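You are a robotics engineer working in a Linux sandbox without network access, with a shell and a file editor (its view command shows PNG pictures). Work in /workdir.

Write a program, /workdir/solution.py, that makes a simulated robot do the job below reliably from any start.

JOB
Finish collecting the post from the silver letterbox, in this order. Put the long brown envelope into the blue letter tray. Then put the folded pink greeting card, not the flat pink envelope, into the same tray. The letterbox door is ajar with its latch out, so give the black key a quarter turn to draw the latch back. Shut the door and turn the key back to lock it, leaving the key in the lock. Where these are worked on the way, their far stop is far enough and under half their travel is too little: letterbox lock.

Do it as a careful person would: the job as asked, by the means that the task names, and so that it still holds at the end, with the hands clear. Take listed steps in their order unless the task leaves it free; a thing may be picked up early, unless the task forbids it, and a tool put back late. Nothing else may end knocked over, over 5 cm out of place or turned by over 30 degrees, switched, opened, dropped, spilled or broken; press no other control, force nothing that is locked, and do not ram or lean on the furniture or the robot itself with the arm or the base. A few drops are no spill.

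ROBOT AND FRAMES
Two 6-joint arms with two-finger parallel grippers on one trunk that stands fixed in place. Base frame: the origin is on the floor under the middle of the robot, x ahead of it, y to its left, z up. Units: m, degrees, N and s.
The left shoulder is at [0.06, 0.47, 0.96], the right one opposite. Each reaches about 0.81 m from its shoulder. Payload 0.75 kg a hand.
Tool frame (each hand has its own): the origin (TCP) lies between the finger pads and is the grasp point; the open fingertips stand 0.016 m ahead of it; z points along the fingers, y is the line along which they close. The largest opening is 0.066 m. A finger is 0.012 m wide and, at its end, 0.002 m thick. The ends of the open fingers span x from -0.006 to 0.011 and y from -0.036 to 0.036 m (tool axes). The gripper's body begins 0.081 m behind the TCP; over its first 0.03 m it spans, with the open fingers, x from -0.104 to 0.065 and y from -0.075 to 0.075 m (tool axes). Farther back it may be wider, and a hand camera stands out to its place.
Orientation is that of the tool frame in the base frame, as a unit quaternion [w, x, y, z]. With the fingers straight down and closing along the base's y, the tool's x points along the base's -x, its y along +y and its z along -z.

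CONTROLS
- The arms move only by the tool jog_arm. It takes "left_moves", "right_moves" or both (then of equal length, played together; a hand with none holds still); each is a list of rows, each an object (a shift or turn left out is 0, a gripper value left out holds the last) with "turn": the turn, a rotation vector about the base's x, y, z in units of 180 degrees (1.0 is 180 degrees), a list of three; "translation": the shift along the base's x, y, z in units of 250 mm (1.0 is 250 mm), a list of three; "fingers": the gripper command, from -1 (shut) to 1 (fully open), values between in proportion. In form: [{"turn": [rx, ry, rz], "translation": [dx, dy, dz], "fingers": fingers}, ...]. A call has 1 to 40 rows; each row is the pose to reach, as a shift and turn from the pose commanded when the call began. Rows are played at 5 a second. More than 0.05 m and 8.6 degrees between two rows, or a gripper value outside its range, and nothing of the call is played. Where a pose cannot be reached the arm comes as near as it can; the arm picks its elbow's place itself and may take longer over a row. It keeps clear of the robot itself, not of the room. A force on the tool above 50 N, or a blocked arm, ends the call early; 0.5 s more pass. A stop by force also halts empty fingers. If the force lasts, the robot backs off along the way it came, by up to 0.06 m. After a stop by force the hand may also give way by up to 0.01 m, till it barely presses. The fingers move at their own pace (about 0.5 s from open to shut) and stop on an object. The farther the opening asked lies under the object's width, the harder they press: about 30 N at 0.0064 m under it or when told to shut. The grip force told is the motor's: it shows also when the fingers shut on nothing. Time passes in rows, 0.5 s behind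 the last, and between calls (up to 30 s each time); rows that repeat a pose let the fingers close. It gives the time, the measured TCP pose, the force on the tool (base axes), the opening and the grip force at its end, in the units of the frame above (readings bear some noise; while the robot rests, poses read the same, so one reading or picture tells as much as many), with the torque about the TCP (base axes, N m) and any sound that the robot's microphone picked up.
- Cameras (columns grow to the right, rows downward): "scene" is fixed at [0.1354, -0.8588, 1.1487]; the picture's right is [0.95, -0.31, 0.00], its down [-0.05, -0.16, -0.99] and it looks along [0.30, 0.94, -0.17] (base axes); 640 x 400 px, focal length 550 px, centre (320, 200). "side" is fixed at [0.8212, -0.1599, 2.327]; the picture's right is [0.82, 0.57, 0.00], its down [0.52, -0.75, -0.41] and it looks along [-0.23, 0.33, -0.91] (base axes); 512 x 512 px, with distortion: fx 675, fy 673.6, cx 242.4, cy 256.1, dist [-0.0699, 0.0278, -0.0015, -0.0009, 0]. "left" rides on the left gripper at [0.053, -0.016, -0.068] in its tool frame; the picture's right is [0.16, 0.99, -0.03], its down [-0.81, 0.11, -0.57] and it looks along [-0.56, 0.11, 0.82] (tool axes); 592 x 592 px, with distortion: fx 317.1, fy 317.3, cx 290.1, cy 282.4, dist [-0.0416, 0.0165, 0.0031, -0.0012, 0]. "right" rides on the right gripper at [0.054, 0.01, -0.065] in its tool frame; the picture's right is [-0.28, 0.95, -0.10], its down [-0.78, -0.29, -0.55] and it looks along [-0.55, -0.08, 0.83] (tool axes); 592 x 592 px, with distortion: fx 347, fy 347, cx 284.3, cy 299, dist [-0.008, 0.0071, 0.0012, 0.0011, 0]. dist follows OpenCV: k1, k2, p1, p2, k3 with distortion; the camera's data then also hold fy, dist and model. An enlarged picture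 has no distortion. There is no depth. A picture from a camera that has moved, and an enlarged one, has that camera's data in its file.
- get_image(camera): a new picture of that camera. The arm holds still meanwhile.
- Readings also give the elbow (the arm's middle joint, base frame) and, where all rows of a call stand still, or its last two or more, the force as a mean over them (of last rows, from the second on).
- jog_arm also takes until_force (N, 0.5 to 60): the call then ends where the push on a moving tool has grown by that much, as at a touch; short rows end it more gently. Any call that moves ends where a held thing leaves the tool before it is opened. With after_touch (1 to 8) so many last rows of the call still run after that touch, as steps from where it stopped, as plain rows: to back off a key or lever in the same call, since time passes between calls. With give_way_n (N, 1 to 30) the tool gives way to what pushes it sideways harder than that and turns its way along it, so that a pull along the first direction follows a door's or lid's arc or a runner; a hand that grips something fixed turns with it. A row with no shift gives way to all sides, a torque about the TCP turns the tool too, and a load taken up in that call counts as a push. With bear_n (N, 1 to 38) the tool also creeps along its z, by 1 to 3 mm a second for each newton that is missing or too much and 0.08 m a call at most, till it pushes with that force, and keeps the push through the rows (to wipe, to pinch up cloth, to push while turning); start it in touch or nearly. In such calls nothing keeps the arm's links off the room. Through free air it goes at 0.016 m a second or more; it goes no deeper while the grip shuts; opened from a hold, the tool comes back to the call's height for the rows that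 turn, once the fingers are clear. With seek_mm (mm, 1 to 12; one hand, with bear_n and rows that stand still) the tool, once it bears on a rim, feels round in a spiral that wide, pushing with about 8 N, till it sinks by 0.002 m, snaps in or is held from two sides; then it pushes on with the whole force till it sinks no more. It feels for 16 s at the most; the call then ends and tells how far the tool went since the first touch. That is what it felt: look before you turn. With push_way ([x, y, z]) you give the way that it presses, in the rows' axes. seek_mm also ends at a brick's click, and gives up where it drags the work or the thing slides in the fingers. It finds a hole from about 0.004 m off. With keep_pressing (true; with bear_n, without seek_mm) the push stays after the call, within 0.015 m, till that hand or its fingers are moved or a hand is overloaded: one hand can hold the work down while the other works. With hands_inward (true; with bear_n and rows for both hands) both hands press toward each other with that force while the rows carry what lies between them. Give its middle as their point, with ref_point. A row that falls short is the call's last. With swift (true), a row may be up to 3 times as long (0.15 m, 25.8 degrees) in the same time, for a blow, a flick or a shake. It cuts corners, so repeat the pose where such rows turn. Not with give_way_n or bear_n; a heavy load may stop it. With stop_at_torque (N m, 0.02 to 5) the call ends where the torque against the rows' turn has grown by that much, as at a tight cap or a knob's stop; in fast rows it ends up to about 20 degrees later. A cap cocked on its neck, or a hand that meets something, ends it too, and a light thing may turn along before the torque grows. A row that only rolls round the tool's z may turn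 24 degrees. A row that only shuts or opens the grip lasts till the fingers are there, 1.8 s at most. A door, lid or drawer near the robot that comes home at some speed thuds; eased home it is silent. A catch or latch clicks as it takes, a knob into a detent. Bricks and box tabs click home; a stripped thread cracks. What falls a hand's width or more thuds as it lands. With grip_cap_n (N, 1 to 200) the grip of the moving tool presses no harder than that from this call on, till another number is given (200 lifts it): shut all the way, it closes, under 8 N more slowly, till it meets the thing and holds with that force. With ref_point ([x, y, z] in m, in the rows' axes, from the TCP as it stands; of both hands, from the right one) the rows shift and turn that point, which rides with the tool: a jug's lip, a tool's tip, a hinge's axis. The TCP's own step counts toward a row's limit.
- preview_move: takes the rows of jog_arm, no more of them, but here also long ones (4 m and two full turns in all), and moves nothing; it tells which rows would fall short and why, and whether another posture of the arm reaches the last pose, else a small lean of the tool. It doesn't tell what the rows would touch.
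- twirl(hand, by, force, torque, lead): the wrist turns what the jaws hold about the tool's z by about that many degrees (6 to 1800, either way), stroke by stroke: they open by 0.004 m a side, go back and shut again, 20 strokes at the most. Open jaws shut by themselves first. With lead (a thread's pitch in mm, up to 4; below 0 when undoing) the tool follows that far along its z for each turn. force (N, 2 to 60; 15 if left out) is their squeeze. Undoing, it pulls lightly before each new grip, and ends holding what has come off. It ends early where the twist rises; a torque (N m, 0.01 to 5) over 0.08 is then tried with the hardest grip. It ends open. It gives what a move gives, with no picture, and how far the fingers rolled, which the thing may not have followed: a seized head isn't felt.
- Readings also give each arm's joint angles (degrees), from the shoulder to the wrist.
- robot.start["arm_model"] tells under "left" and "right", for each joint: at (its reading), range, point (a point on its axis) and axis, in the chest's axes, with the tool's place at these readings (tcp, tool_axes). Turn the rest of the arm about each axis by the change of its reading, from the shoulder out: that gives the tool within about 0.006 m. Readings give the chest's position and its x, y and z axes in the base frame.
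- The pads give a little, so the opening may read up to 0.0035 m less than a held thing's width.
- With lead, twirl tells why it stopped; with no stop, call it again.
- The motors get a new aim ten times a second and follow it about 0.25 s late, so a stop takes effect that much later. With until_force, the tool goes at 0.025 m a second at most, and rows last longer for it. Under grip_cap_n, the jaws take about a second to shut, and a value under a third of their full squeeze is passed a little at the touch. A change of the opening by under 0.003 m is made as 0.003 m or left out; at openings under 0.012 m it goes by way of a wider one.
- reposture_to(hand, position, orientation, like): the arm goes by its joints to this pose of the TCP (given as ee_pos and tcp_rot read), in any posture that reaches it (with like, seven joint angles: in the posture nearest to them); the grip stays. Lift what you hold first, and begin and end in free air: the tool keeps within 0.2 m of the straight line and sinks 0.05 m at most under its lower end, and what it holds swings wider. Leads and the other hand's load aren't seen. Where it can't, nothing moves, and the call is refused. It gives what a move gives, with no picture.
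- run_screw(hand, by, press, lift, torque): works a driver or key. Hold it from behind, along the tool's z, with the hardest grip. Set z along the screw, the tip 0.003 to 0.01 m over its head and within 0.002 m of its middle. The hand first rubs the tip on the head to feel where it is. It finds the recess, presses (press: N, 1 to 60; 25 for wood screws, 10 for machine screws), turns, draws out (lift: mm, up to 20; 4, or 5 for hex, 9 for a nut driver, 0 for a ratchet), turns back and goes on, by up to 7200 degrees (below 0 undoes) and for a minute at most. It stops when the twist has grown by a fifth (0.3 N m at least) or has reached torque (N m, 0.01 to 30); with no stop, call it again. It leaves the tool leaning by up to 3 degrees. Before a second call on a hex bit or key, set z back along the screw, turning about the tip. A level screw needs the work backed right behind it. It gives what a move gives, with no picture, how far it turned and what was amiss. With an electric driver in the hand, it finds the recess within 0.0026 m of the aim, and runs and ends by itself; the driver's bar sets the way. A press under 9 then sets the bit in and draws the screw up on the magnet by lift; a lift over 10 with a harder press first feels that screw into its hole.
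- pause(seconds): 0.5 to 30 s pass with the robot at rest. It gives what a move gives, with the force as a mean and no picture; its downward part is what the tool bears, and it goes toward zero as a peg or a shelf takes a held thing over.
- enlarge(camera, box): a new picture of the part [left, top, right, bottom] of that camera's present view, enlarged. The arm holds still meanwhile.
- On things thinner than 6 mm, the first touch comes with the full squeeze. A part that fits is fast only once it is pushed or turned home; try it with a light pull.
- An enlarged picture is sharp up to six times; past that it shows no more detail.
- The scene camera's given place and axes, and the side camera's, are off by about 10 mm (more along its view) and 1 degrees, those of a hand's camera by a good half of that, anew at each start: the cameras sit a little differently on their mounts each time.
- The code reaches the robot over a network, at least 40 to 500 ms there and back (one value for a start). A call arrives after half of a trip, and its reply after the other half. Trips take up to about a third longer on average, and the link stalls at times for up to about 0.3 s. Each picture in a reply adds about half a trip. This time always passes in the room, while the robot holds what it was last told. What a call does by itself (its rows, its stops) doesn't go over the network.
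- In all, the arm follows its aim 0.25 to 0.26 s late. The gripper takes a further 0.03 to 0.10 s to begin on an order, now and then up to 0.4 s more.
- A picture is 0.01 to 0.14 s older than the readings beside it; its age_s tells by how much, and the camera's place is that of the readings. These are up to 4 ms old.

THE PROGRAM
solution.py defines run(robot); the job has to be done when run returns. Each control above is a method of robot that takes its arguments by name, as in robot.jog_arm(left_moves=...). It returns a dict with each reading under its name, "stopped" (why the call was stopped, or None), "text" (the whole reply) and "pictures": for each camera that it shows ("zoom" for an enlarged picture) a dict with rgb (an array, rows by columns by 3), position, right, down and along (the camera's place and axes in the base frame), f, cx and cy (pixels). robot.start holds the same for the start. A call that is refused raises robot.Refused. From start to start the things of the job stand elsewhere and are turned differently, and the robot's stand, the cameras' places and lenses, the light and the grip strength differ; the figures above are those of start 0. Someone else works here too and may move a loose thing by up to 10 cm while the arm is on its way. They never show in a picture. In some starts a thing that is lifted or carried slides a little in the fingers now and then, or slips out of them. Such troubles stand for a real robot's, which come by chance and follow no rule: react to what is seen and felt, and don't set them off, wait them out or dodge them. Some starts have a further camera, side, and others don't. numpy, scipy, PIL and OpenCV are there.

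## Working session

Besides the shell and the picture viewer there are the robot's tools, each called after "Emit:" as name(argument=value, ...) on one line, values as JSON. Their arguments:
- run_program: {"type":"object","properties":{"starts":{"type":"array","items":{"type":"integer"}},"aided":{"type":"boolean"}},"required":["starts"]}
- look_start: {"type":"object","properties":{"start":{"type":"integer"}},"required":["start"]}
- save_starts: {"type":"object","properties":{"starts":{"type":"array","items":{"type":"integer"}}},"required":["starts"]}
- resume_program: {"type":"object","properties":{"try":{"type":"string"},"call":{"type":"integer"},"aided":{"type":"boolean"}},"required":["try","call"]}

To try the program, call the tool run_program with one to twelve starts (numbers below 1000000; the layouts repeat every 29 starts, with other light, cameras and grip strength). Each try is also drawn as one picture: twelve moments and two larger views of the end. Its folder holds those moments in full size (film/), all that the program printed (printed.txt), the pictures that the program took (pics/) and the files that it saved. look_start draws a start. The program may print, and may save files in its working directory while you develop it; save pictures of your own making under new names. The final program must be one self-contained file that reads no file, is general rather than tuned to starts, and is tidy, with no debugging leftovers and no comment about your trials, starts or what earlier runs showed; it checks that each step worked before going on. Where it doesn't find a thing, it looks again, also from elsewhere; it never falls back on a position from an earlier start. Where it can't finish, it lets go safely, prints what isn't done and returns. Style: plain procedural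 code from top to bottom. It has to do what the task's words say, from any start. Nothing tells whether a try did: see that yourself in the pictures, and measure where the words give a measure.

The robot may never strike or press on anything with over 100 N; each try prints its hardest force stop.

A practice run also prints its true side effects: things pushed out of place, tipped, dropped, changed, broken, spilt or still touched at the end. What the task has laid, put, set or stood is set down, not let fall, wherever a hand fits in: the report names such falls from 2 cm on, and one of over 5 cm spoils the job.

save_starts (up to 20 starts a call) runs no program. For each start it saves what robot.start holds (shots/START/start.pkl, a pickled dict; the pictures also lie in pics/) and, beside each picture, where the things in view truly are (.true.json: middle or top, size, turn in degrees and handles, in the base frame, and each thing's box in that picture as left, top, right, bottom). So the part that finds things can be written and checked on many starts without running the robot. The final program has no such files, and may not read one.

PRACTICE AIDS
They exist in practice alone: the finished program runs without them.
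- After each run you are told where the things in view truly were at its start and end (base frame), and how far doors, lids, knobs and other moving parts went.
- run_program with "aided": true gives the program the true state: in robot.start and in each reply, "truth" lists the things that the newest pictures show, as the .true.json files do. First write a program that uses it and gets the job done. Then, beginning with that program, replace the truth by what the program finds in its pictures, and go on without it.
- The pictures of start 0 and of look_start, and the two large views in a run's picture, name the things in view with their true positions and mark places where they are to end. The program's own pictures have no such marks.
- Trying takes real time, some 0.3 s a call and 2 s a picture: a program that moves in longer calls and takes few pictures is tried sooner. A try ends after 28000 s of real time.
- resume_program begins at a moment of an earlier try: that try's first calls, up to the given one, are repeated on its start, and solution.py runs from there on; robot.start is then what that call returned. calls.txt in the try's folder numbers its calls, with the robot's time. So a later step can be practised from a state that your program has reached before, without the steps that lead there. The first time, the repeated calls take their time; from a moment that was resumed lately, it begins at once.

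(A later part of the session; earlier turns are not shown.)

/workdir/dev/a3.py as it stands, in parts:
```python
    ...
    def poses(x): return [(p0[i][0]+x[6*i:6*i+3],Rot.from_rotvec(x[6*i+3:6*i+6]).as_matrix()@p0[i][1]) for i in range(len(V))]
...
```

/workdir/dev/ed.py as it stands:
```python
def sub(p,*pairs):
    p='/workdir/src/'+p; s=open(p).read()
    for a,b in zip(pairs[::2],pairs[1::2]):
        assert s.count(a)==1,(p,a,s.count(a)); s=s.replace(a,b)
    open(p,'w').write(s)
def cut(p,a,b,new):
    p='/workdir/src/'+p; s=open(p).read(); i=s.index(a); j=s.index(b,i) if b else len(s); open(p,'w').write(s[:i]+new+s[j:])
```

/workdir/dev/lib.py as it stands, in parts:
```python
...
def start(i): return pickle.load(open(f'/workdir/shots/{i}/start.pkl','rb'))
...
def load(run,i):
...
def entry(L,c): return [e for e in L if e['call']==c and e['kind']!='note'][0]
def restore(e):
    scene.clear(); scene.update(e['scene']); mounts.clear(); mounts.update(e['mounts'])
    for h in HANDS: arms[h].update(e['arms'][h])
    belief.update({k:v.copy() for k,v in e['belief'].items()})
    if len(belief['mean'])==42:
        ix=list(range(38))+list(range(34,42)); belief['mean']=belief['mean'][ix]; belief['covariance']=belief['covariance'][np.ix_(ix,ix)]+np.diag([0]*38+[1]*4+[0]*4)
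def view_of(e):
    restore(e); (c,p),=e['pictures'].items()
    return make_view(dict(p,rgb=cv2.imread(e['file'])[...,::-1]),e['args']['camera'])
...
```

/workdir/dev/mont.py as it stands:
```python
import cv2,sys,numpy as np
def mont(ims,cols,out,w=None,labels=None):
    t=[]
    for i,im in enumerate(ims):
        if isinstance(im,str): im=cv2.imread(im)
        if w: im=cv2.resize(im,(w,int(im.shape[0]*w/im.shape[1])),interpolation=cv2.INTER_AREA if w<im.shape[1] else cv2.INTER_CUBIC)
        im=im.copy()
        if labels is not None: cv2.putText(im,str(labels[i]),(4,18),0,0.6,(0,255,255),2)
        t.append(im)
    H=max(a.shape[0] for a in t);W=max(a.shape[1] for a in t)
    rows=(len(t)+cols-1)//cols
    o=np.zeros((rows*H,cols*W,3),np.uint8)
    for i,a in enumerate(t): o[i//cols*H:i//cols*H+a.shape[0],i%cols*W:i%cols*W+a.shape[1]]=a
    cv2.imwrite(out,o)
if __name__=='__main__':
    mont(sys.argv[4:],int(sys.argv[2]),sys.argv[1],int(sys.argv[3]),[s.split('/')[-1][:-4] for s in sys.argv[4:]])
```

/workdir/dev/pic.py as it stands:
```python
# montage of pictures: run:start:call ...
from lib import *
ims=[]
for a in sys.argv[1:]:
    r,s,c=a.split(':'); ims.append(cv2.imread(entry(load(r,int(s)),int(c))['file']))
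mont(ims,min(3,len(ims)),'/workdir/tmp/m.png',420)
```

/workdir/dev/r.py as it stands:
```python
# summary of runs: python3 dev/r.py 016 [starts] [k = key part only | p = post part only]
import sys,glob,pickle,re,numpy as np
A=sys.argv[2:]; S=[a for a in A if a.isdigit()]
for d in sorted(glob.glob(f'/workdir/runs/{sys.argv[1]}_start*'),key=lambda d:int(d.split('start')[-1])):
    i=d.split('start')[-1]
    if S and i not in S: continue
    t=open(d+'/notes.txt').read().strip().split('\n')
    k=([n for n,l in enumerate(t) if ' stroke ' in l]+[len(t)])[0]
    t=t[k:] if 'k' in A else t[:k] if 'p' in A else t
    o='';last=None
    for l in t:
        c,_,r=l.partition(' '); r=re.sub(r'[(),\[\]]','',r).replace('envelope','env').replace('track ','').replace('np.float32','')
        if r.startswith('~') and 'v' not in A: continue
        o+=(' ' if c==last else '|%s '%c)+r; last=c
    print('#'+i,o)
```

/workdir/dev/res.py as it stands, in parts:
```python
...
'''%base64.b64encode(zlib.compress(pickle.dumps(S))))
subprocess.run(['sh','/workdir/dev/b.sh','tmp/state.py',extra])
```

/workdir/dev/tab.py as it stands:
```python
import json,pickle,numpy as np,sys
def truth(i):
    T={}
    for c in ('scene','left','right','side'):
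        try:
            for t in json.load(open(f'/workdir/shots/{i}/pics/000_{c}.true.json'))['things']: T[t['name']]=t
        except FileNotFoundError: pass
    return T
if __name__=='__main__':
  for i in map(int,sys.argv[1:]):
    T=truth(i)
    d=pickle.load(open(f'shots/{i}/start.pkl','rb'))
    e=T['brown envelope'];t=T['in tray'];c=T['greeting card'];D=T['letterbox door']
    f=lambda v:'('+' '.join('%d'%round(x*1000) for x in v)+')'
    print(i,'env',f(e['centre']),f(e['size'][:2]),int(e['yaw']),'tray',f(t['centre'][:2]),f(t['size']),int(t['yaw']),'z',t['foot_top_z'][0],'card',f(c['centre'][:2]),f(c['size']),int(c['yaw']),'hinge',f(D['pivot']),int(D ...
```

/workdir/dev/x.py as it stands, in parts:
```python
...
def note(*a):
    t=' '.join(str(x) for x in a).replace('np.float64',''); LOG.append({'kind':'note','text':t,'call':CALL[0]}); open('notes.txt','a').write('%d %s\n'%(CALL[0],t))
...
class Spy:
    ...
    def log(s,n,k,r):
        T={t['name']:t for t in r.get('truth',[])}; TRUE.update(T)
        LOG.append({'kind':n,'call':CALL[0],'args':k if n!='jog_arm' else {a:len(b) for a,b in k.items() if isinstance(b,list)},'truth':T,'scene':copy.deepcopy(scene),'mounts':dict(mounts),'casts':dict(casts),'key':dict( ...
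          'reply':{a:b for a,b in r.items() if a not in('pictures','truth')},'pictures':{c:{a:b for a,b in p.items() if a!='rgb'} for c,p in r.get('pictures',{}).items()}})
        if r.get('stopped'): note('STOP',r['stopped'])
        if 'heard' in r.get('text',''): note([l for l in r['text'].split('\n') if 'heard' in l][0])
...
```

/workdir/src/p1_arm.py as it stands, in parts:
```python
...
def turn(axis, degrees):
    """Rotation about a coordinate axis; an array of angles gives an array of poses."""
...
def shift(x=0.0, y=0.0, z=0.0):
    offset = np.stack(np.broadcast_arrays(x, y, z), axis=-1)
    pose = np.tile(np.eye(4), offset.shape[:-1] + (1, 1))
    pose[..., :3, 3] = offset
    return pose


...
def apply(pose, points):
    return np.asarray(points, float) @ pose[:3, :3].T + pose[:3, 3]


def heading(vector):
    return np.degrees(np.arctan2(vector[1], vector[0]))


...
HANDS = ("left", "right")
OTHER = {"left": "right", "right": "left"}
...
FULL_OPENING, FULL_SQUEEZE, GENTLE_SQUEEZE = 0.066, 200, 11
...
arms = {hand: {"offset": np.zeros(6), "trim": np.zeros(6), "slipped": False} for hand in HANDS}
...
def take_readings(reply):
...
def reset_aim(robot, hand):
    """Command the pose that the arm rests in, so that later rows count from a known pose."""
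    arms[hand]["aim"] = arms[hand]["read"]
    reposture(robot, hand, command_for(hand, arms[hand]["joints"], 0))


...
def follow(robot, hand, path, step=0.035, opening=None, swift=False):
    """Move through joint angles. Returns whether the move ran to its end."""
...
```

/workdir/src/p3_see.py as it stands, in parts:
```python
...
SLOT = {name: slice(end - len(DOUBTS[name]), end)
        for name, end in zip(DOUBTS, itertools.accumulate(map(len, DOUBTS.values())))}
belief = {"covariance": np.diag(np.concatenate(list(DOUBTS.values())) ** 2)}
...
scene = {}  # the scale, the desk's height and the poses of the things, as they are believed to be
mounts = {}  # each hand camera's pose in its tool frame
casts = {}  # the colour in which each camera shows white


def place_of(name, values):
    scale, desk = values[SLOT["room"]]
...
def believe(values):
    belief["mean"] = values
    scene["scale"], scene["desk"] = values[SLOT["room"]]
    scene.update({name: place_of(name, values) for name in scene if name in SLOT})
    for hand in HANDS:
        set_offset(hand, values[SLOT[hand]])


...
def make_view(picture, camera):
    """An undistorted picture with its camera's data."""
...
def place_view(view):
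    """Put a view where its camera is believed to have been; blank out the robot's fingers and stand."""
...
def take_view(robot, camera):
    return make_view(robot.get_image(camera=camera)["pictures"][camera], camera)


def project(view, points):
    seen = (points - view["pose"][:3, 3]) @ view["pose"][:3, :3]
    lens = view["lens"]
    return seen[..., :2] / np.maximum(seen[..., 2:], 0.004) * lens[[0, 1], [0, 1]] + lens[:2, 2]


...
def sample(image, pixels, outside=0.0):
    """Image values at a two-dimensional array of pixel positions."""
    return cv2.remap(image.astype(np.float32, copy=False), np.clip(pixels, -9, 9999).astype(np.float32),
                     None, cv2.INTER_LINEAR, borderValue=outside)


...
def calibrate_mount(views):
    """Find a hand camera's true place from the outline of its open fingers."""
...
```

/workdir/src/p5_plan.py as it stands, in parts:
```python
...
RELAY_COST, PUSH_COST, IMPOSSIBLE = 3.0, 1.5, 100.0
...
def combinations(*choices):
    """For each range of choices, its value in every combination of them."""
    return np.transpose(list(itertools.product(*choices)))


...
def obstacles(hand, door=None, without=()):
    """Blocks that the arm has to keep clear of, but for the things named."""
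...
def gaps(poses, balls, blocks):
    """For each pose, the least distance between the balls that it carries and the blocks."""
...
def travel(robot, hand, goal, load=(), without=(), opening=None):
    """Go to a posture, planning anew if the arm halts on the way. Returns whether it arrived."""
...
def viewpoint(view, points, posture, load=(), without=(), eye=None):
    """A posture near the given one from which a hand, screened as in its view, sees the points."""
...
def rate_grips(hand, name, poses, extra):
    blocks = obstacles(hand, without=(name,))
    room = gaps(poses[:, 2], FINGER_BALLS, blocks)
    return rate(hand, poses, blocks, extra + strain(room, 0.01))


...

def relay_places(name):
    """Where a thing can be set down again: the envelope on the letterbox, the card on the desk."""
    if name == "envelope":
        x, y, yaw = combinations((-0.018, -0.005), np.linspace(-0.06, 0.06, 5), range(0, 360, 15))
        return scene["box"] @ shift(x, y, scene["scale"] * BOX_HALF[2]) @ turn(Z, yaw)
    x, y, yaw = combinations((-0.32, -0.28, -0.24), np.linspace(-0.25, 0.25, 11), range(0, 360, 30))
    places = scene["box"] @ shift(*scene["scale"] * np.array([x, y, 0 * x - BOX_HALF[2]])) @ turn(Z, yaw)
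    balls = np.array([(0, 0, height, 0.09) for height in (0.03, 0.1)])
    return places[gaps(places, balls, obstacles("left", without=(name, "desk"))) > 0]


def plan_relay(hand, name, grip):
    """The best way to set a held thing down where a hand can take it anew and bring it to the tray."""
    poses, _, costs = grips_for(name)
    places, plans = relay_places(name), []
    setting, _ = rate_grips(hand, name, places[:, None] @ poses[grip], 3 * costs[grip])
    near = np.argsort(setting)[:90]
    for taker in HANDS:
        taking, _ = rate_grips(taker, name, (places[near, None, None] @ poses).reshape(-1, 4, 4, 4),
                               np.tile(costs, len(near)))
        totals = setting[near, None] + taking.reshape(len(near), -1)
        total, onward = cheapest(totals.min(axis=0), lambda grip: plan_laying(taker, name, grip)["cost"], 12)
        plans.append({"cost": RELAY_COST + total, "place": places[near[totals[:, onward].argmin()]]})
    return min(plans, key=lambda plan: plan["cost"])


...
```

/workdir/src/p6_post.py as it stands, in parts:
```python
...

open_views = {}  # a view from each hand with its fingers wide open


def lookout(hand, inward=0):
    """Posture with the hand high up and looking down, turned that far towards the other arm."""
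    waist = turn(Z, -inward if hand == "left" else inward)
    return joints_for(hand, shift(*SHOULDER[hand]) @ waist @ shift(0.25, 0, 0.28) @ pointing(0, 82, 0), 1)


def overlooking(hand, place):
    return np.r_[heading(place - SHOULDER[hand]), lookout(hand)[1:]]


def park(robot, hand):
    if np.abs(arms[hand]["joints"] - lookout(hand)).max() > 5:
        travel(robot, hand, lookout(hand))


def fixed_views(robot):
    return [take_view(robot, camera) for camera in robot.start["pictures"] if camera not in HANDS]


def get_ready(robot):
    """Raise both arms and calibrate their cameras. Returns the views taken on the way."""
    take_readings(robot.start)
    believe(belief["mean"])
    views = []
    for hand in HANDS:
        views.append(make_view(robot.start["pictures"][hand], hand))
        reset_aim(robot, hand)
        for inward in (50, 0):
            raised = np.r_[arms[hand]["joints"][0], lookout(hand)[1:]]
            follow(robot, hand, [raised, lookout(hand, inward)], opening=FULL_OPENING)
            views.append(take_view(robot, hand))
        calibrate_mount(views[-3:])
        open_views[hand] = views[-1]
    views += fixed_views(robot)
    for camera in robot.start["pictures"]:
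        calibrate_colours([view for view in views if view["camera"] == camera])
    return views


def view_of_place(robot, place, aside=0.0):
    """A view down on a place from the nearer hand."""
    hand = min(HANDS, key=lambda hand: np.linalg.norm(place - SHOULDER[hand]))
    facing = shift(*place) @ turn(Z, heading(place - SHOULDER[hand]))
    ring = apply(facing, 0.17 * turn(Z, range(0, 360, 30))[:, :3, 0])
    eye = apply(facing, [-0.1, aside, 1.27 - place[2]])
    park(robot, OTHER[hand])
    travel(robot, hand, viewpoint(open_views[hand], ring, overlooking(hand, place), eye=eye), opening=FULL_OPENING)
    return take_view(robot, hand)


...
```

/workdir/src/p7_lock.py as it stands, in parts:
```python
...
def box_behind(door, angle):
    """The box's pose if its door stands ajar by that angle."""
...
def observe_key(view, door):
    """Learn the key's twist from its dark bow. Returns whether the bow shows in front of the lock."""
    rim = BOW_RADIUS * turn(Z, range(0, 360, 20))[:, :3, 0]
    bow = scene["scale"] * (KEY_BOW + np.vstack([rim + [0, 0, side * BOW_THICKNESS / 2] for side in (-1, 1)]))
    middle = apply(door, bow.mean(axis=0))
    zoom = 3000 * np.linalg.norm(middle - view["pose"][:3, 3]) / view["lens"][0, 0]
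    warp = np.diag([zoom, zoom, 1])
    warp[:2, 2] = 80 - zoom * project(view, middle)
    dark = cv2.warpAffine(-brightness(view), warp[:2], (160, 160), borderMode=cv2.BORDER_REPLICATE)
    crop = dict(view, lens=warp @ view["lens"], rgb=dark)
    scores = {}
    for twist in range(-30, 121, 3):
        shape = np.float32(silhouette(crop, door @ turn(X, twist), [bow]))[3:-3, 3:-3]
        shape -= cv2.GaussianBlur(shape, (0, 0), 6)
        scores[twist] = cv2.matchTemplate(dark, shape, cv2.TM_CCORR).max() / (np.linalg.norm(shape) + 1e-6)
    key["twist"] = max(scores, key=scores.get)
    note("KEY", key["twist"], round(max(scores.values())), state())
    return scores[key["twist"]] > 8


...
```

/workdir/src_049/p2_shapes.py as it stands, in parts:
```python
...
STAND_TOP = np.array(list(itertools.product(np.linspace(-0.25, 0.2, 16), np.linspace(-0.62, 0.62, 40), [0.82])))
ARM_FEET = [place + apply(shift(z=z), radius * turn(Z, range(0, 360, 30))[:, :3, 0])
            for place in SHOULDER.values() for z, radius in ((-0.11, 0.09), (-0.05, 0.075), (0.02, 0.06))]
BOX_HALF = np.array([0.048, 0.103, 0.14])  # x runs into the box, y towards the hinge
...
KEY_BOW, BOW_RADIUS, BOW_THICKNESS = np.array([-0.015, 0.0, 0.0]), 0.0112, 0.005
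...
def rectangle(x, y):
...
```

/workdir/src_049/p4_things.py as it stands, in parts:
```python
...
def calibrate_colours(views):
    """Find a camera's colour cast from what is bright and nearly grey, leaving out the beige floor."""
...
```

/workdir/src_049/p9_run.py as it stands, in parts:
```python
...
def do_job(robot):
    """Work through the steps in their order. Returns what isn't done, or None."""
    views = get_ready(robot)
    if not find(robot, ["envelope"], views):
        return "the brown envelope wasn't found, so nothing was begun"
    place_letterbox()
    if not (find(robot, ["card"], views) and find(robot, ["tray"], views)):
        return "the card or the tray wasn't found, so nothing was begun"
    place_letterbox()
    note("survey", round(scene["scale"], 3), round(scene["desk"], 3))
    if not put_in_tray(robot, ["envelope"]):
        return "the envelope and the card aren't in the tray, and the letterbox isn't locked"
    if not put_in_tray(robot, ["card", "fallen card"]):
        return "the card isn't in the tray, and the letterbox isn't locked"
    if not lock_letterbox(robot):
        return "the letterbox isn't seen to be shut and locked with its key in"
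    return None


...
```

```bash
cd /workdir; python3 dev/r.py 060 5051 k | cut -c1-700; cat dev/a35.py; python3 dev/a35.py 060;  python3 dev/a35.py 059; C=$(grep -m1 " door " runs/060_start5051/notes.txt | cut -d' ' -f1); python3 dev/pic.py 060:5051:$C 060:5051:$((C+2))
```

```text
#5051 |70 stroke left 0 0 0 0 145 0.8 ajar 25.0|72 door 0.0 0 0 0 0 0 0 door 0.0 29 3 0 0 0 12 door 0.0 -29 3 0 0 0 -12 door 0.0 -45 16 30 -6 5 -16 door 0.0 -60 0 0 0 0 0 door 0.0 -60 -80 0 0 0 0 door 0.0 -50 135 -76 8 -8 0 door 0.17 64 69 50 -15 -2 -16 door 0.14 58 -57 41 -13 -7 -26 door 0.22 66 96 32 -32 6 -64|74 door 0.91 0 2 -6 0 0 0 chi2 BOX 25.0 4.2 L0.0 D25.0 stroke left 0 0 0 0 145 0.8 ajar 25.0|78 door 0.89 1 1 -5 0 1 1 chi3 KEY 0 17 L0.0 D25.0|84 held 0.0042 0.0|86 t52 w6.8 L16.7 D15.8 T1|87 t130 w7.9 L90.0 D15.9 T1|92 door 0.89 -4 0 -2 0 1 -3 chi1 KEY 87 14 L90.0 D16.0 s-3/1 stroke right 0 -10 3 3 -25 5.4 ajar 14.4|96 door 0.91 -3 1 -5 0 0 0 chi1 BOX 16.5 7.0 L90.0 D16.0 stroke ri
# envelope/card around release
from lib import *
import os,re
np.set_printoptions(precision=0)
for d in sorted(glob.glob('/workdir/runs/0*_start*')):
    run,i=re.findall(r'(\d+)_start(\d+)',d)[0]
    if run not in sys.argv[1:] or not os.path.exists(d+'/log.pkl'): continue
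    L=[e for e in load(run,int(i)) if e['kind']!='note']
    done=0
    for k in range(1,len(L)-2):
        a,c=L[k-1],L[k]
        if a['kind']==c['kind']=='jog_arm':
            h=list(c['args'])[0].split('_')[0]
            if a['reply'][h+'_grip_width']<0.002 and c['reply'][h+'_grip_width']>0.003 and 'envelope' in a['scene']:
                o=''
                for e in L[k-1:k+2]:
                    if e['kind']!='jog_arm': break
                    restore(e); take_readings(e['reply']); T=e['all']; desk=T['in tray']['centre'][2]-T['in tray']['size'][2]/2
                    t=T['brown envelope']; pad=apply(arms[h]['pose'],PADS)
                    o+=' | w%.0f pad %.0f p%.0f c%.0f %s'%(1000*arms[h]['opening'],(pad[2]-desk)*1000,np.degrees(-np.arcsin(arms[h]['pose'][2,2])),(t['centre'][2]-desk)*1000,(np.array(t.get('foot_top_z',[desk]))-desk)*1000)
                print(run,i,'desk err %.0f'%((scene['desk']-desk)*1000),o)
060 5045 desk err 1  | w0 pad 316 p4 c314 [303. 325.] | w6 pad 306 p4 c306 [305. 307.] | w30 pad 306 p4 c306 [305. 307.]
060 5045 desk err -1  | w0 pad 76 p54 c8 [-3. 19.] | w6 pad 49 p54 c4 [4. 5.] | w40 pad 49 p54 c4 [4. 5.]
060 5051 desk err 3  | w0 pad 62 p51 c9 [-6. 24.] | w6 pad 23 p50 c4 [4. 4.] | w40 pad 22 p50 c4 [4. 4.]
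060 5055 desk err -9  | w0 pad 50 p50 c3 [3. 4.] | w6 pad 31 p51 c4 [3. 4.] | w40 pad 29 p51 c4 [3. 4.]
060 5065 desk err 2  | w0 pad 62 p51 c10 [-3. 23.] | w6 pad 43 p51 c4 [4. 4.] | w40 pad 43 p51 c4 [4. 4.]
060 5072 desk err -0  | w0 pad 59 p44 c10 [ 4. 16.] | w6 pad 34 p44 c7 [-0. 13.] | w40 pad 34 p44 c4 [4. 5.]
060 5074 desk err 2  | w0 pad 316 p4 c313 [305. 320.] | w6 pad 306 p4 c306 [305. 307.] | w30 pad 304 p4 c306 [305. 307.]
060 5074 desk err 1  | w0 pad 76 p54 c9 [-6. 25.] | w6 pad 51 p54 c5 [3. 7.] | w40 pad 51 p55 c4 [4. 5.]
059 314 desk err 7  | w0 pad 75 p55 c9 [-4. 21.] | w7 pad 60 p55 c10 [-7. 26.] | w40 pad 60 p55 c4 [4. 5.]
059 5032 desk err 4  | w0 pad 70 p65 c10 [-6. 26.] | w7 pad 55 p65 c10 [-6. 25.] | w40 pad 54 p65 c5 [4. 5.]
059 5041 desk err 1  | w0 pad 67 p55 c4 [4. 5.] | w7 pad 53 p55 c7 [ 2. 12.] | w40 pad 52 p55 c4 [4. 5.]
059 5042 desk err 4  | w0 pad 63 p50 c13 [-4. 29.] | w6 pad 33 p51 c8 [-1. 17.] | w40 pad 33 p51 c5 [5. 6.]
059 5043 desk err -2  | w0 pad 57 p43 c8 [-3. 18.] | w6 pad 34 p44 c4 [4. 5.] | w40 pad 34 p43 c4 [4. 5.]
059 5044 desk err 1  | w0 pad 61 p53 c11 [ 3. 18.] | w6 pad 35 p54 c5 [4. 5.] | w40 pad 35 p54 c5 [4. 5.]
059 5045 desk err 2  | w0 pad 315 p4 c315 [306. 324.] | w6 pad 306 p4 c306 [305. 306.] | w30 pad 305 p5 c305 [281. 330.]
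059 5046 desk err -1  | w0 pad 68 p65 c8 [-4. 20.] | w7 pad 45 p65 c4 [3. 6.] | w40 pad 44 p65 c4 [4. 4.]
059 5047 desk err 6  | w0 pad 79 p55 c9 [-5. 22.] | w7 pad 55 p55 c7 [ 4. 10.] | w40 pad 55 p55 c4 [4. 5.]
059 5048 desk err -3  | w0 pad 58 p51 c6 [ 2. 11.] | w6 pad 17 p51 c4 [3. 4.] | w38 pad 20 p51 c4 [3. 4.]
059 5049 desk err 1  | w0 pad 74 p65 c6 [-1. 14.] | w7 pad 51 p65 c4 [2. 6.] | w40 pad 51 p65 c4 [3. 4.]
059 5050 desk err 6  | w0 pad 75 p65 c8 [-5. 21.] | w6 pad 60 p66 c9 [-6. 24.] | w40 pad 58 p66 c4 [3. 4.]
```

View /workdir/tmp/m.png

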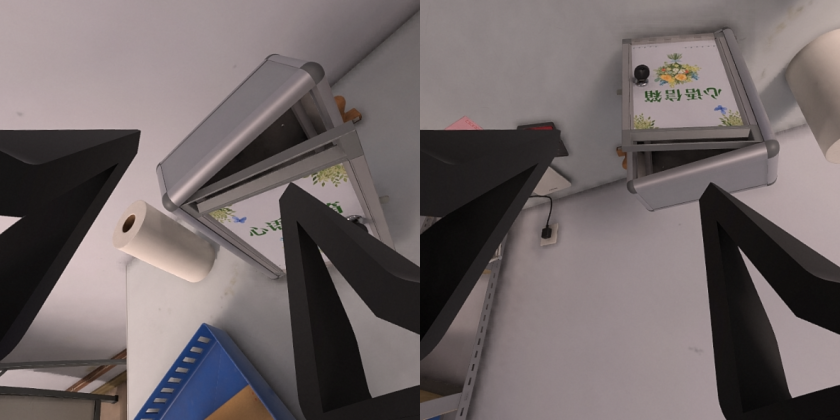

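```bash
cd /workdir && cat > dev/a56.py <<'E'
# bare-desk maps from survey views
from lib import *
def clutter(places, views):
    grid = np.array([(x, y, 0) for x, y in itertools.product(np.arange(-0.07, 0.071, 0.005), repeat=2) if np.hypot(x, y) < 0.071])
    shares = [np.full(len(places), 0.03)]
    for view in views:
        place_view(view)
        pixels = project(view, places[:, None, :3, 3] + grid)
        edges = cv2.morphologyEx(np.log(view["smooth"] + 15), cv2.MORPH_GRADIENT, np.ones((5, 5))).max(axis=2) > 0.15
        shares.append(sample(edges | view["blind"], pixels, 1.0).mean(axis=1))
    return np.min(shares, axis=0)/0.03
ims=[];lab=[]
for d in sorted(glob.glob('/workdir/runs/05[789]_start*')):
    run,i=d.split('/')[-1].split('_start')
    if int(i)%29 not in (1,4,5,8,9,12,13,15,21,22,24,25,26): continue
    L=load(run,int(i)); p=[e for e in L if e['kind']=='note' and e['text'].startswith('pick')][0]['call']
    V=[view_of(e) for e in L if e['kind']=='get_image' and e['call']<=12]; restore(entry(L,p+1))
    yy,xx=np.meshgrid(np.linspace(0.4,-0.4,41),np.linspace(0,-0.5,26))
    P=scene['box']@shift(*scene['scale']*np.array([xx.ravel(),yy.ravel(),0*xx.ravel()-BOX_HALF[2]]))
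    c=np.hstack([clutter(P,W).reshape(xx.shape) for W in (V,[v for v in V if v['camera'] in HANDS])]); im=cv2.cvtColor(cv2.resize(np.uint8(255-230*c),None,fx=5,fy=5,interpolation=0),cv2.COLOR_GRAY2BGR)
    for o in (0,205): cv2.rectangle(im,(40+o,62),(165+o,82),(0,0,255))
    ims.append(im); lab.append('%s/%d'%(i,int(i)%29))
mont(ims,3,'tmp/m.png',410,lab)
E
python3 dev/a56.py
```

```text
(no output)
```

View /workdir/tmp/m.png

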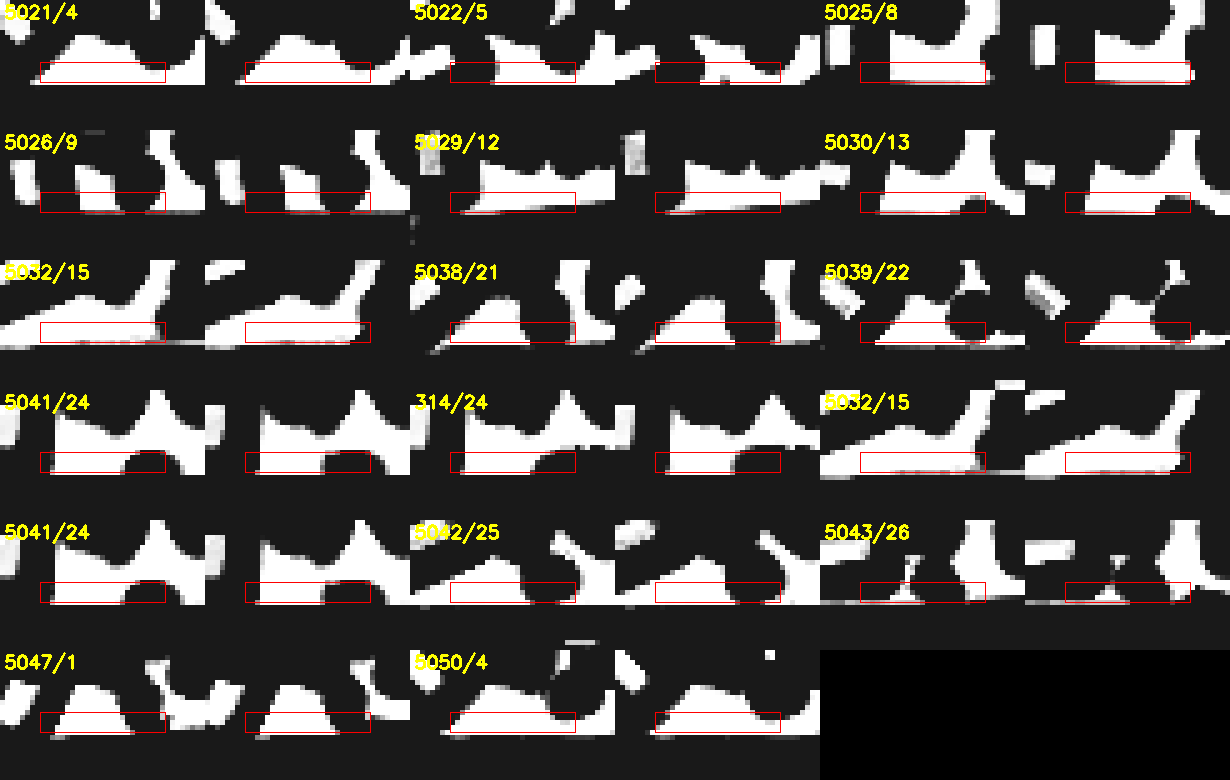

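```bash
cd /workdir && python3 - <<'E'
import sys; sys.path.insert(0,'/workdir/dev')
from ed import *
cut('p5_plan.py','def relay_places(','def plan_relay(','''def clutter(places):
    """For each place on the desk, 0 if a view has shown it to be bare, rising to 1 if none has."""
    disc = np.vstack([ring(radius, 10) for radius in np.linspace(0, 0.065, 14)])
    shares = []
    for view in survey:
        place_view(view)
        edges = cv2.morphologyEx(np.log(view["smooth"] + 15), cv2.MORPH_GRADIENT, np.ones((5, 5))).max(axis=2) > 0.15
        shares.append(sample(edges | view["blind"], project(view, places[:, None, :3, 3] + disc), 1.0).mean(axis=1))
    return np.minimum(np.min(shares, axis=0) / 0.04, 1)


def relay_places(name):
    """Where a thing can be set down again, with costs: the envelope on the letterbox, the card on the desk."""
    if name == "envelope":
        x, y, yaw = combinations((-0.018, -0.005), np.linspace(-0.06, 0.06, 5), range(0, 360, 15))
        return scene["box"] @ shift(x, y, scene["scale"] * BOX_HALF[2]) @ turn(Z, yaw), 20 * np.abs(x)
    x, y, yaw = combinations((-0.32, -0.28, -0.24), np.linspace(-0.25, 0.25, 11), range(0, 360, 30))
    places = scene["box"] @ shift(*scene["scale"] * np.array([x, y, 0 * x - BOX_HALF[2]])) @ turn(Z, yaw)
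    balls = np.array([(0, 0, height, 0.09) for height in (0.03, 0.1)])
    places = places[gaps(places, balls, obstacles("left", without=(name, "desk"))) > 0]
    return places, 4 * clutter(places)


''')
sub('p5_plan.py','''    places, plans = relay_places(name), []
    setting, _ = rate_grips(hand, name, places[:, None] @ poses[grip], 3 * costs[grip])
    near = np.argsort(setting)[:90]
''','''    places, risks = relay_places(name)
    setting, _ = rate_grips(hand, name, places[:, None] @ poses[grip], risks + 3 * costs[grip])
    near, plans = np.argsort(setting)[:90], []
''','''    places = places[gaps(places, balls, obstacles("left", without=(name, "desk"))) > 0]
    return places, 4 * clutter(places)''','''    taken = gaps(places, balls, obstacles("left", without=(name, "desk"))) < 0
    return places, 4 * clutter(places) + IMPOSSIBLE * taken''')
sub('p3_see.py','''casts = {}  # the colour in which each camera shows white
''','''casts = {}  # the colour in which each camera shows white
survey = []  # the first views of the whole workplace
open_views = {}  # a view from each hand with its fingers wide open
''')
sub('p6_post.py','''open_views = {}  # a view from each hand with its fingers wide open


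def lookout''','''def lookout''')
cut('p6_post.py','def get_ready(','def view_of_place(','''def get_ready(robot):
    """Raise both arms, survey the workplace and calibrate the cameras."""
    take_readings(robot.start)
    believe(belief["mean"])
    for hand in HANDS:
        survey.append(make_view(robot.start["pictures"][hand], hand))
        reset_aim(robot, hand)
        for inward in (50, 0):
            raised = np.r_[arms[hand]["joints"][0], lookout(hand)[1:]]
            follow(robot, hand, [raised, lookout(hand, inward)], opening=FULL_OPENING)
            survey.append(take_view(robot, hand))
        calibrate_mount(survey[-3:])
        open_views[hand] = survey[-1]
    survey.extend(fixed_views(robot))
    for camera in robot.start["pictures"]:
        calibrate_colours([view for view in survey if view["camera"] == camera])


''')
sub('p6_post.py','''    ring = apply(facing, 0.17 * turn(Z, range(0, 360, 30))[:, :3, 0])
    eye = apply(facing, [-0.1, aside, 1.27 - place[2]])
    park(robot, OTHER[hand])
    travel(robot, hand, viewpoint(open_views[hand], ring, overlooking(hand, place), eye=eye), opening=FULL_OPENING)
''','''    eye = apply(facing, [-0.1, aside, 1.27 - place[2]])
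    posture = viewpoint(open_views[hand], apply(facing, ring(0.17)), overlooking(hand, place), eye=eye)
    park(robot, OTHER[hand])
    travel(robot, hand, posture, opening=FULL_OPENING)
''')
sub('p1_arm.py','''def heading(vector):''','''def ring(radius, step=30):
    return radius * turn(Z, range(0, 360, step))[:, :3, 0]


def heading(vector):''')
sub('p2_shapes.py','place + apply(shift(z=z), radius * turn(Z, range(0, 360, 30))[:, :3, 0])','place + [0, 0, z] + ring(radius)')
sub('p7_lock.py','rim = BOW_RADIUS * turn(Z, range(0, 360, 20))[:, :3, 0]','rim = ring(BOW_RADIUS, 20)')
s=open('src/p9_run.py').read().replace('views = get_ready(robot)','get_ready(robot)').replace('], views)','], survey)'); open('src/p9_run.py','w').write(s)
E
cat dev/b.sh dev/f.sh; cat > dev/e22.py <<'E'
# pretend that things were moved after the survey: shift the beliefs
_put=put_in_tray; _lock=lock_letterbox
def _shove(robot,name,d):
    r=np.random.default_rng(int(abs(robot.start['left_ee_pos'][0])*1e5)+len(name)+int(belief['mean'][0]*1e6)); a=r.uniform(0,6.28)
    v=belief['mean'].copy(); v[SLOT[name]]+=[d*np.cos(a),d*np.sin(a),0,r.uniform(-20,20)]; believe(v); note('SHOVE',name,round(np.degrees(a)))
def put_in_tray(robot,names):
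    _shove(robot,names[0],0.04 if names[0]=='envelope' else 0.1); _shove(robot,'tray',0.1)
    return _put(robot,names)
def lock_letterbox(robot):
    _shove(robot,'door',0.08); scene['box']=box_behind(scene['door'],25)
    return _lock(robot)
E
sh dev/b.sh dev/e22.py
```

```text
cd /workdir; cat src/p*.py "$@" dev/x.py > solution.py; python3 -c "import solution"
# final build: no notes, no wrapper
cd /workdir; cat src/p*.py | grep -v '^ *note(' > solution.py; python3 -c "import solution"; grep -n 'note(\|six(\|state(\|ks(' solution.py | grep -v 'landmarks(\|def nudge'; awk 'length>120{print FILENAME": "FNR": "length}' solution.py; wc -l solution.py
```

Emit:
run_program(starts=[5052,5053,5054,5056,5057,5058], aided=true)

```text
start 5052: the program ran to its end; ended at 290 s after 124 calls; force stops 0; side effects: none; picture: runs/061_start5052/film.png
truly, at the start (base frame, m): brown envelope middle [0.506, -0.494, 0.988], turned -141.0 degrees; in tray middle [0.652, -0.117, 0.734], turned 48.0 degrees; greeting card middle [0.263, -0.233, 0.775], turned -168.0 degrees; letterbox lock middle [0.372, -0.462, 0.842], turned to 0.0 degrees (shut 0.0, open 90.0); letterbox door middle [0.433, -0.439, 0.837], turned to 25.0 degrees (shut 0.0, open 112.0); black key middle [0.376, -0.445, 0.842], turned -76.0 degrees; letterbox middle [0.477, -0.505, 0.845], turned -141.0 degrees
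truly, at the end (base frame, m): brown envelope middle [0.671, -0.151, 0.707], turned -61.0 degrees; in tray middle [0.652, -0.117, 0.734], turned 48.0 degrees; greeting card middle [0.673, -0.076, 0.735], turned 60.0 degrees; letterbox door middle [0.458, -0.473, 0.837], turned to 0.0 degrees (shut 0.0, open 112.0); black key middle [0.409, -0.503, 0.842], turned -49.0 degrees; letterbox middle [0.487, -0.505, 0.845], turned -139.0 degrees
truly, parts that move: letterbox lock turns from 0 (shut) to 90 (open) degrees: 0 at the start, 0 to 90 on the way, 0.4 at the end; letterbox door turns from 0 (shut) to 112 (open) degrees: 25 at the start, -0 to 25 on the way, 0 at the end

start 5053: the program ran to its end; ended at 304 s after 139 calls; force stops 0; side effects: none; picture: runs/061_start5053/film.png
truly, at the start (base frame, m): brown envelope middle [0.617, 0.095, 0.929], turned -85.0 degrees; in tray middle [0.424, 0.383, 0.69], turned -68.0 degrees; greeting card middle [0.399, -0.038, 0.728], turned -110.0 degrees; letterbox lock middle [0.521, 0.008, 0.792], turned to 0.0 degrees (shut 0.0, open 90.0); letterbox door middle [0.536, 0.068, 0.787], turned to 25.0 degrees (shut 0.0, open 112.0); black key middle [0.51, 0.019, 0.791], turned -20.0 degrees; letterbox middle [0.611, 0.068, 0.795], turned -85.0 degrees
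truly, at the end (base frame, m): brown envelope middle [0.446, 0.334, 0.664], turned 24.0 degrees; in tray middle [0.419, 0.374, 0.69], turned -71.0 degrees; greeting card middle [0.449, 0.346, 0.691], turned 84.0 degrees; letterbox lock middle [0.592, 0.005, 0.792], turned to 0.0 degrees (shut 0.0, open 90.0); letterbox door middle [0.574, 0.064, 0.787], turned to 0.1 degrees (shut 0.0, open 112.0)
truly, parts that move: letterbox lock turns from 0 (shut) to 90 (open) degrees: 0 at the start, 0 to 90 on the way, 0 at the end; letterbox door turns from 0 (shut) to 112 (open) degrees: 25 at the start, -0 to 25 on the way, 0.1 at the end

start 5054: the program ran to its end; ended at 372 s after 154 calls; force stops 0; side effects: none; picture: runs/061_start5054/film.png
truly, at the start (base frame, m): brown envelope middle [0.627, 0.026, 0.953], turned -89.0 degrees; in tray middle [0.432, 0.325, 0.71], turned 92.0 degrees; greeting card middle [0.384, -0.348, 0.749], turned -126.0 degrees; letterbox lock middle [0.523, -0.055, 0.813], turned to 0.0 degrees (shut 0.0, open 90.0); letterbox door middle [0.542, 0.005, 0.808], turned to 25.0 degrees (shut 0.0, open 112.0); black key middle [0.512, -0.042, 0.813], turned -24.0 degrees; letterbox middle [0.618, -0.001, 0.816], turned -89.0 degrees
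truly, at the end (base frame, m): brown envelope middle [0.477, 0.326, 0.684], turned 3.0 degrees; in tray middle [0.432, 0.325, 0.71], turned 92.0 degrees; greeting card middle [0.494, 0.338, 0.71], turned -63.0 degrees; letterbox lock middle [0.597, -0.067, 0.813], turned to 0.0 degrees (shut 0.0, open 90.0); letterbox door middle [0.585, -0.005, 0.808], turned to 0.2 degrees (shut 0.0, open 112.0)
truly, parts that move: letterbox lock turns from 0 (shut) to 90 (open) degrees: 0 at the start, 0 to 90 on the way, 0 at the end; letterbox door turns from 0 (shut) to 112 (open) degrees: 25 at the start, -0 to 25 on the way, 0.2 at the end; letter scale tare button slides from 0 (shut) to 2 (open) mm: -0 at the start, -0 to -0 on the way, -0 at the end

start 5056: the program ran to its end; ended at 200 s after 78 calls; force stops 0; side effects: none; picture: runs/061_start5056/film.png
truly, at the start (base frame, m): brown envelope middle [0.483, 0.452, 0.94], turned -50.0 degrees; in tray middle [0.161, 0.649, 0.7], turned 159.0 degrees; greeting card middle [0.267, 0.201, 0.738], turned -93.0 degrees; letterbox lock middle [0.454, 0.326, 0.802], turned to 0.0 degrees (shut 0.0, open 90.0); letterbox door middle [0.431, 0.384, 0.797], turned to 25.0 degrees (shut 0.0, open 112.0); letterbox middle [0.493, 0.426, 0.805], turned -50.0 degrees; black key middle [0.438, 0.329, 0.801], turned 15.0 degrees
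truly, at the end (base frame, m): brown envelope middle [0.097, 0.672, 0.674], turned -90.0 degrees; in tray middle [0.153, 0.68, 0.7], turned 179.0 degrees; greeting card middle [0.146, 0.758, 0.703], turned -151.0 degrees; letterbox lock middle [0.454, 0.326, 0.802], turned to 0.0 degrees (shut 0.0, open 90.0); letterbox door middle [0.431, 0.384, 0.797], turned to 25.0 degrees (shut 0.0, open 112.0)
truly, parts that move: letterbox lock turns from 0 (shut) to 90 (open) degrees: 0 at the start, 0 to 0 on the way, 0 at the end; letterbox door turns from 0 (shut) to 112 (open) degrees: 25 at the start, 25 to 25 on the way, 25 at the end
Not done: the letterbox isn't seen to be shut and locked with its key in

start 5057: the program ran to its end; ended at 323 s after 124 calls; force stops 0; side effects: none; picture: runs/061_start5057/film.png
truly, at the start (base frame, m): brown envelope middle [0.451, 0.504, 0.971], turned -46.0 degrees; in tray middle [0.126, 0.671, 0.722], turned 59.0 degrees; greeting card middle [0.302, 0.224, 0.762], turned -99.0 degrees; letterbox lock middle [0.429, 0.371, 0.828], turned to 0.0 degrees (shut 0.0, open 90.0); letterbox door middle [0.402, 0.429, 0.823], turned to 25.0 degrees (shut 0.0, open 112.0); black key middle [0.413, 0.373, 0.828], turned 19.0 degrees; letterbox middle [0.463, 0.478, 0.831], turned -46.0 degrees; kitchen roll middle [0.639, 0.518, 0.796], turned -127.0 degrees
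truly, at the end (base frame, m): brown envelope middle [0.243, 0.646, 0.699], turned -27.0 degrees; in tray middle [0.132, 0.677, 0.722], turned 62.0 degrees; greeting card middle [0.24, 0.682, 0.726], turned -111.0 degrees; letterbox lock middle [0.49, 0.408, 0.828], turned to 0.0 degrees (shut 0.0, open 90.0); letterbox door middle [0.438, 0.446, 0.823], turned to -0.0 degrees (shut 0.0, open 112.0); letterbox middle [0.466, 0.478, 0.831], turned -42.0 degrees; black key middle [0.474, 0.402, 0.828], turned 47.0 degrees
truly, parts that move: letterbox lock turns from 0 (shut) to 90 (open) degrees: 0 at the start, 0 to 90 on the way, 0 at the end; letterbox door turns from 0 (shut) to 112 (open) degrees: 25 at the start, -0 to 25 on the way, -0 at the end

start 5058: the program ran to its end; ended at 374 s after 168 calls; force stops 0; side effects: none; picture: runs/061_start5058/film.png
truly, at the start (base frame, m): brown envelope middle [0.62, 0.007, 0.933], turned -96.0 degrees; in tray middle [0.55, 0.315, 0.693], turned -94.0 degrees; greeting card middle [0.499, -0.248, 0.732], turned 95.0 degrees; letterbox lock middle [0.509, -0.059, 0.795], turned to 0.0 degrees (shut 0.0, open 90.0); letterbox door middle [0.535, -0.003, 0.79], turned to 25.0 degrees (shut 0.0, open 112.0); black key middle [0.5, -0.045, 0.795], turned -31.0 degrees; letterbox middle [0.609, -0.018, 0.798], turned -96.0 degrees
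truly, at the end (base frame, m): brown envelope middle [0.596, 0.31, 0.667], turned -4.0 degrees; in tray middle [0.55, 0.315, 0.693], turned -94.0 degrees; greeting card middle [0.563, 0.299, 0.694], turned 76.0 degrees; letterbox lock middle [0.593, -0.068, 0.795], turned to 0.0 degrees (shut 0.0, open 90.0); letterbox door middle [0.576, -0.008, 0.79], turned to 0.2 degrees (shut 0.0, open 112.0)
truly, parts that move: letterbox lock turns from 0 (shut) to 90 (open) degrees: 0 at the start, 0 to 90 on the way, 0 at the end; letterbox door turns from 0 (shut) to 112 (open) degrees: 25 at the start, -0 to 25 on the way, 0.2 at the end; letter scale tare button slides from 0 (shut) to 2 (open) mm: -0 at the start, -0 to -0 on the way, -0 at the end
```

```bash
cd /workdir && python3 dev/g.py 061
```

```text
5052/6  12Er 16chi95 16?e 28Er 41chi484 48Cr 50?c 54Cr 67chi330 71chi328dddddddd 86K 105K | box 9mm +2 -4,0 t2
5053/7  12El 14chi146 14?e 18El 30chi708 34chi713 37<in tray 8> 40chi927 40Cl 42?c 46Cl 59chi573 77K 96K 124K | box 6mm +6 -2,-1 t2
5054/8  12El 14chi38 14?e 18El 30chi410 40Cr 43?c 47Cr 68Cl 106K 118A 122P 136K | box 8mm +5 -5,0 t2
5056/10  14El 16chi554 16?e 20El 32chi573 42Cl 44?c 48Cl 67<in tray 32>dddddddddddddddddddddddddddddd END the letterbox isn't seen to be shut and locked with its key in L0.0 D25.0 -2,-1 t2 | box 0mm +0 -2,-1 t2
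5057/11  16El 18chi81 18?e 22El 37A 46Cl 48?c 52Cl 71<in tray 8>dddd 77P 92K 109K | box 3mm +4 -2,0 t2
5058/12  12El 17El 30chi399 33chi360 41Cr 44?c 48Cr 68Cl 84chi1119dddddddddddddddddd 102K 117P 132K 154K | box 19mm +15 -5,-1 t2
```

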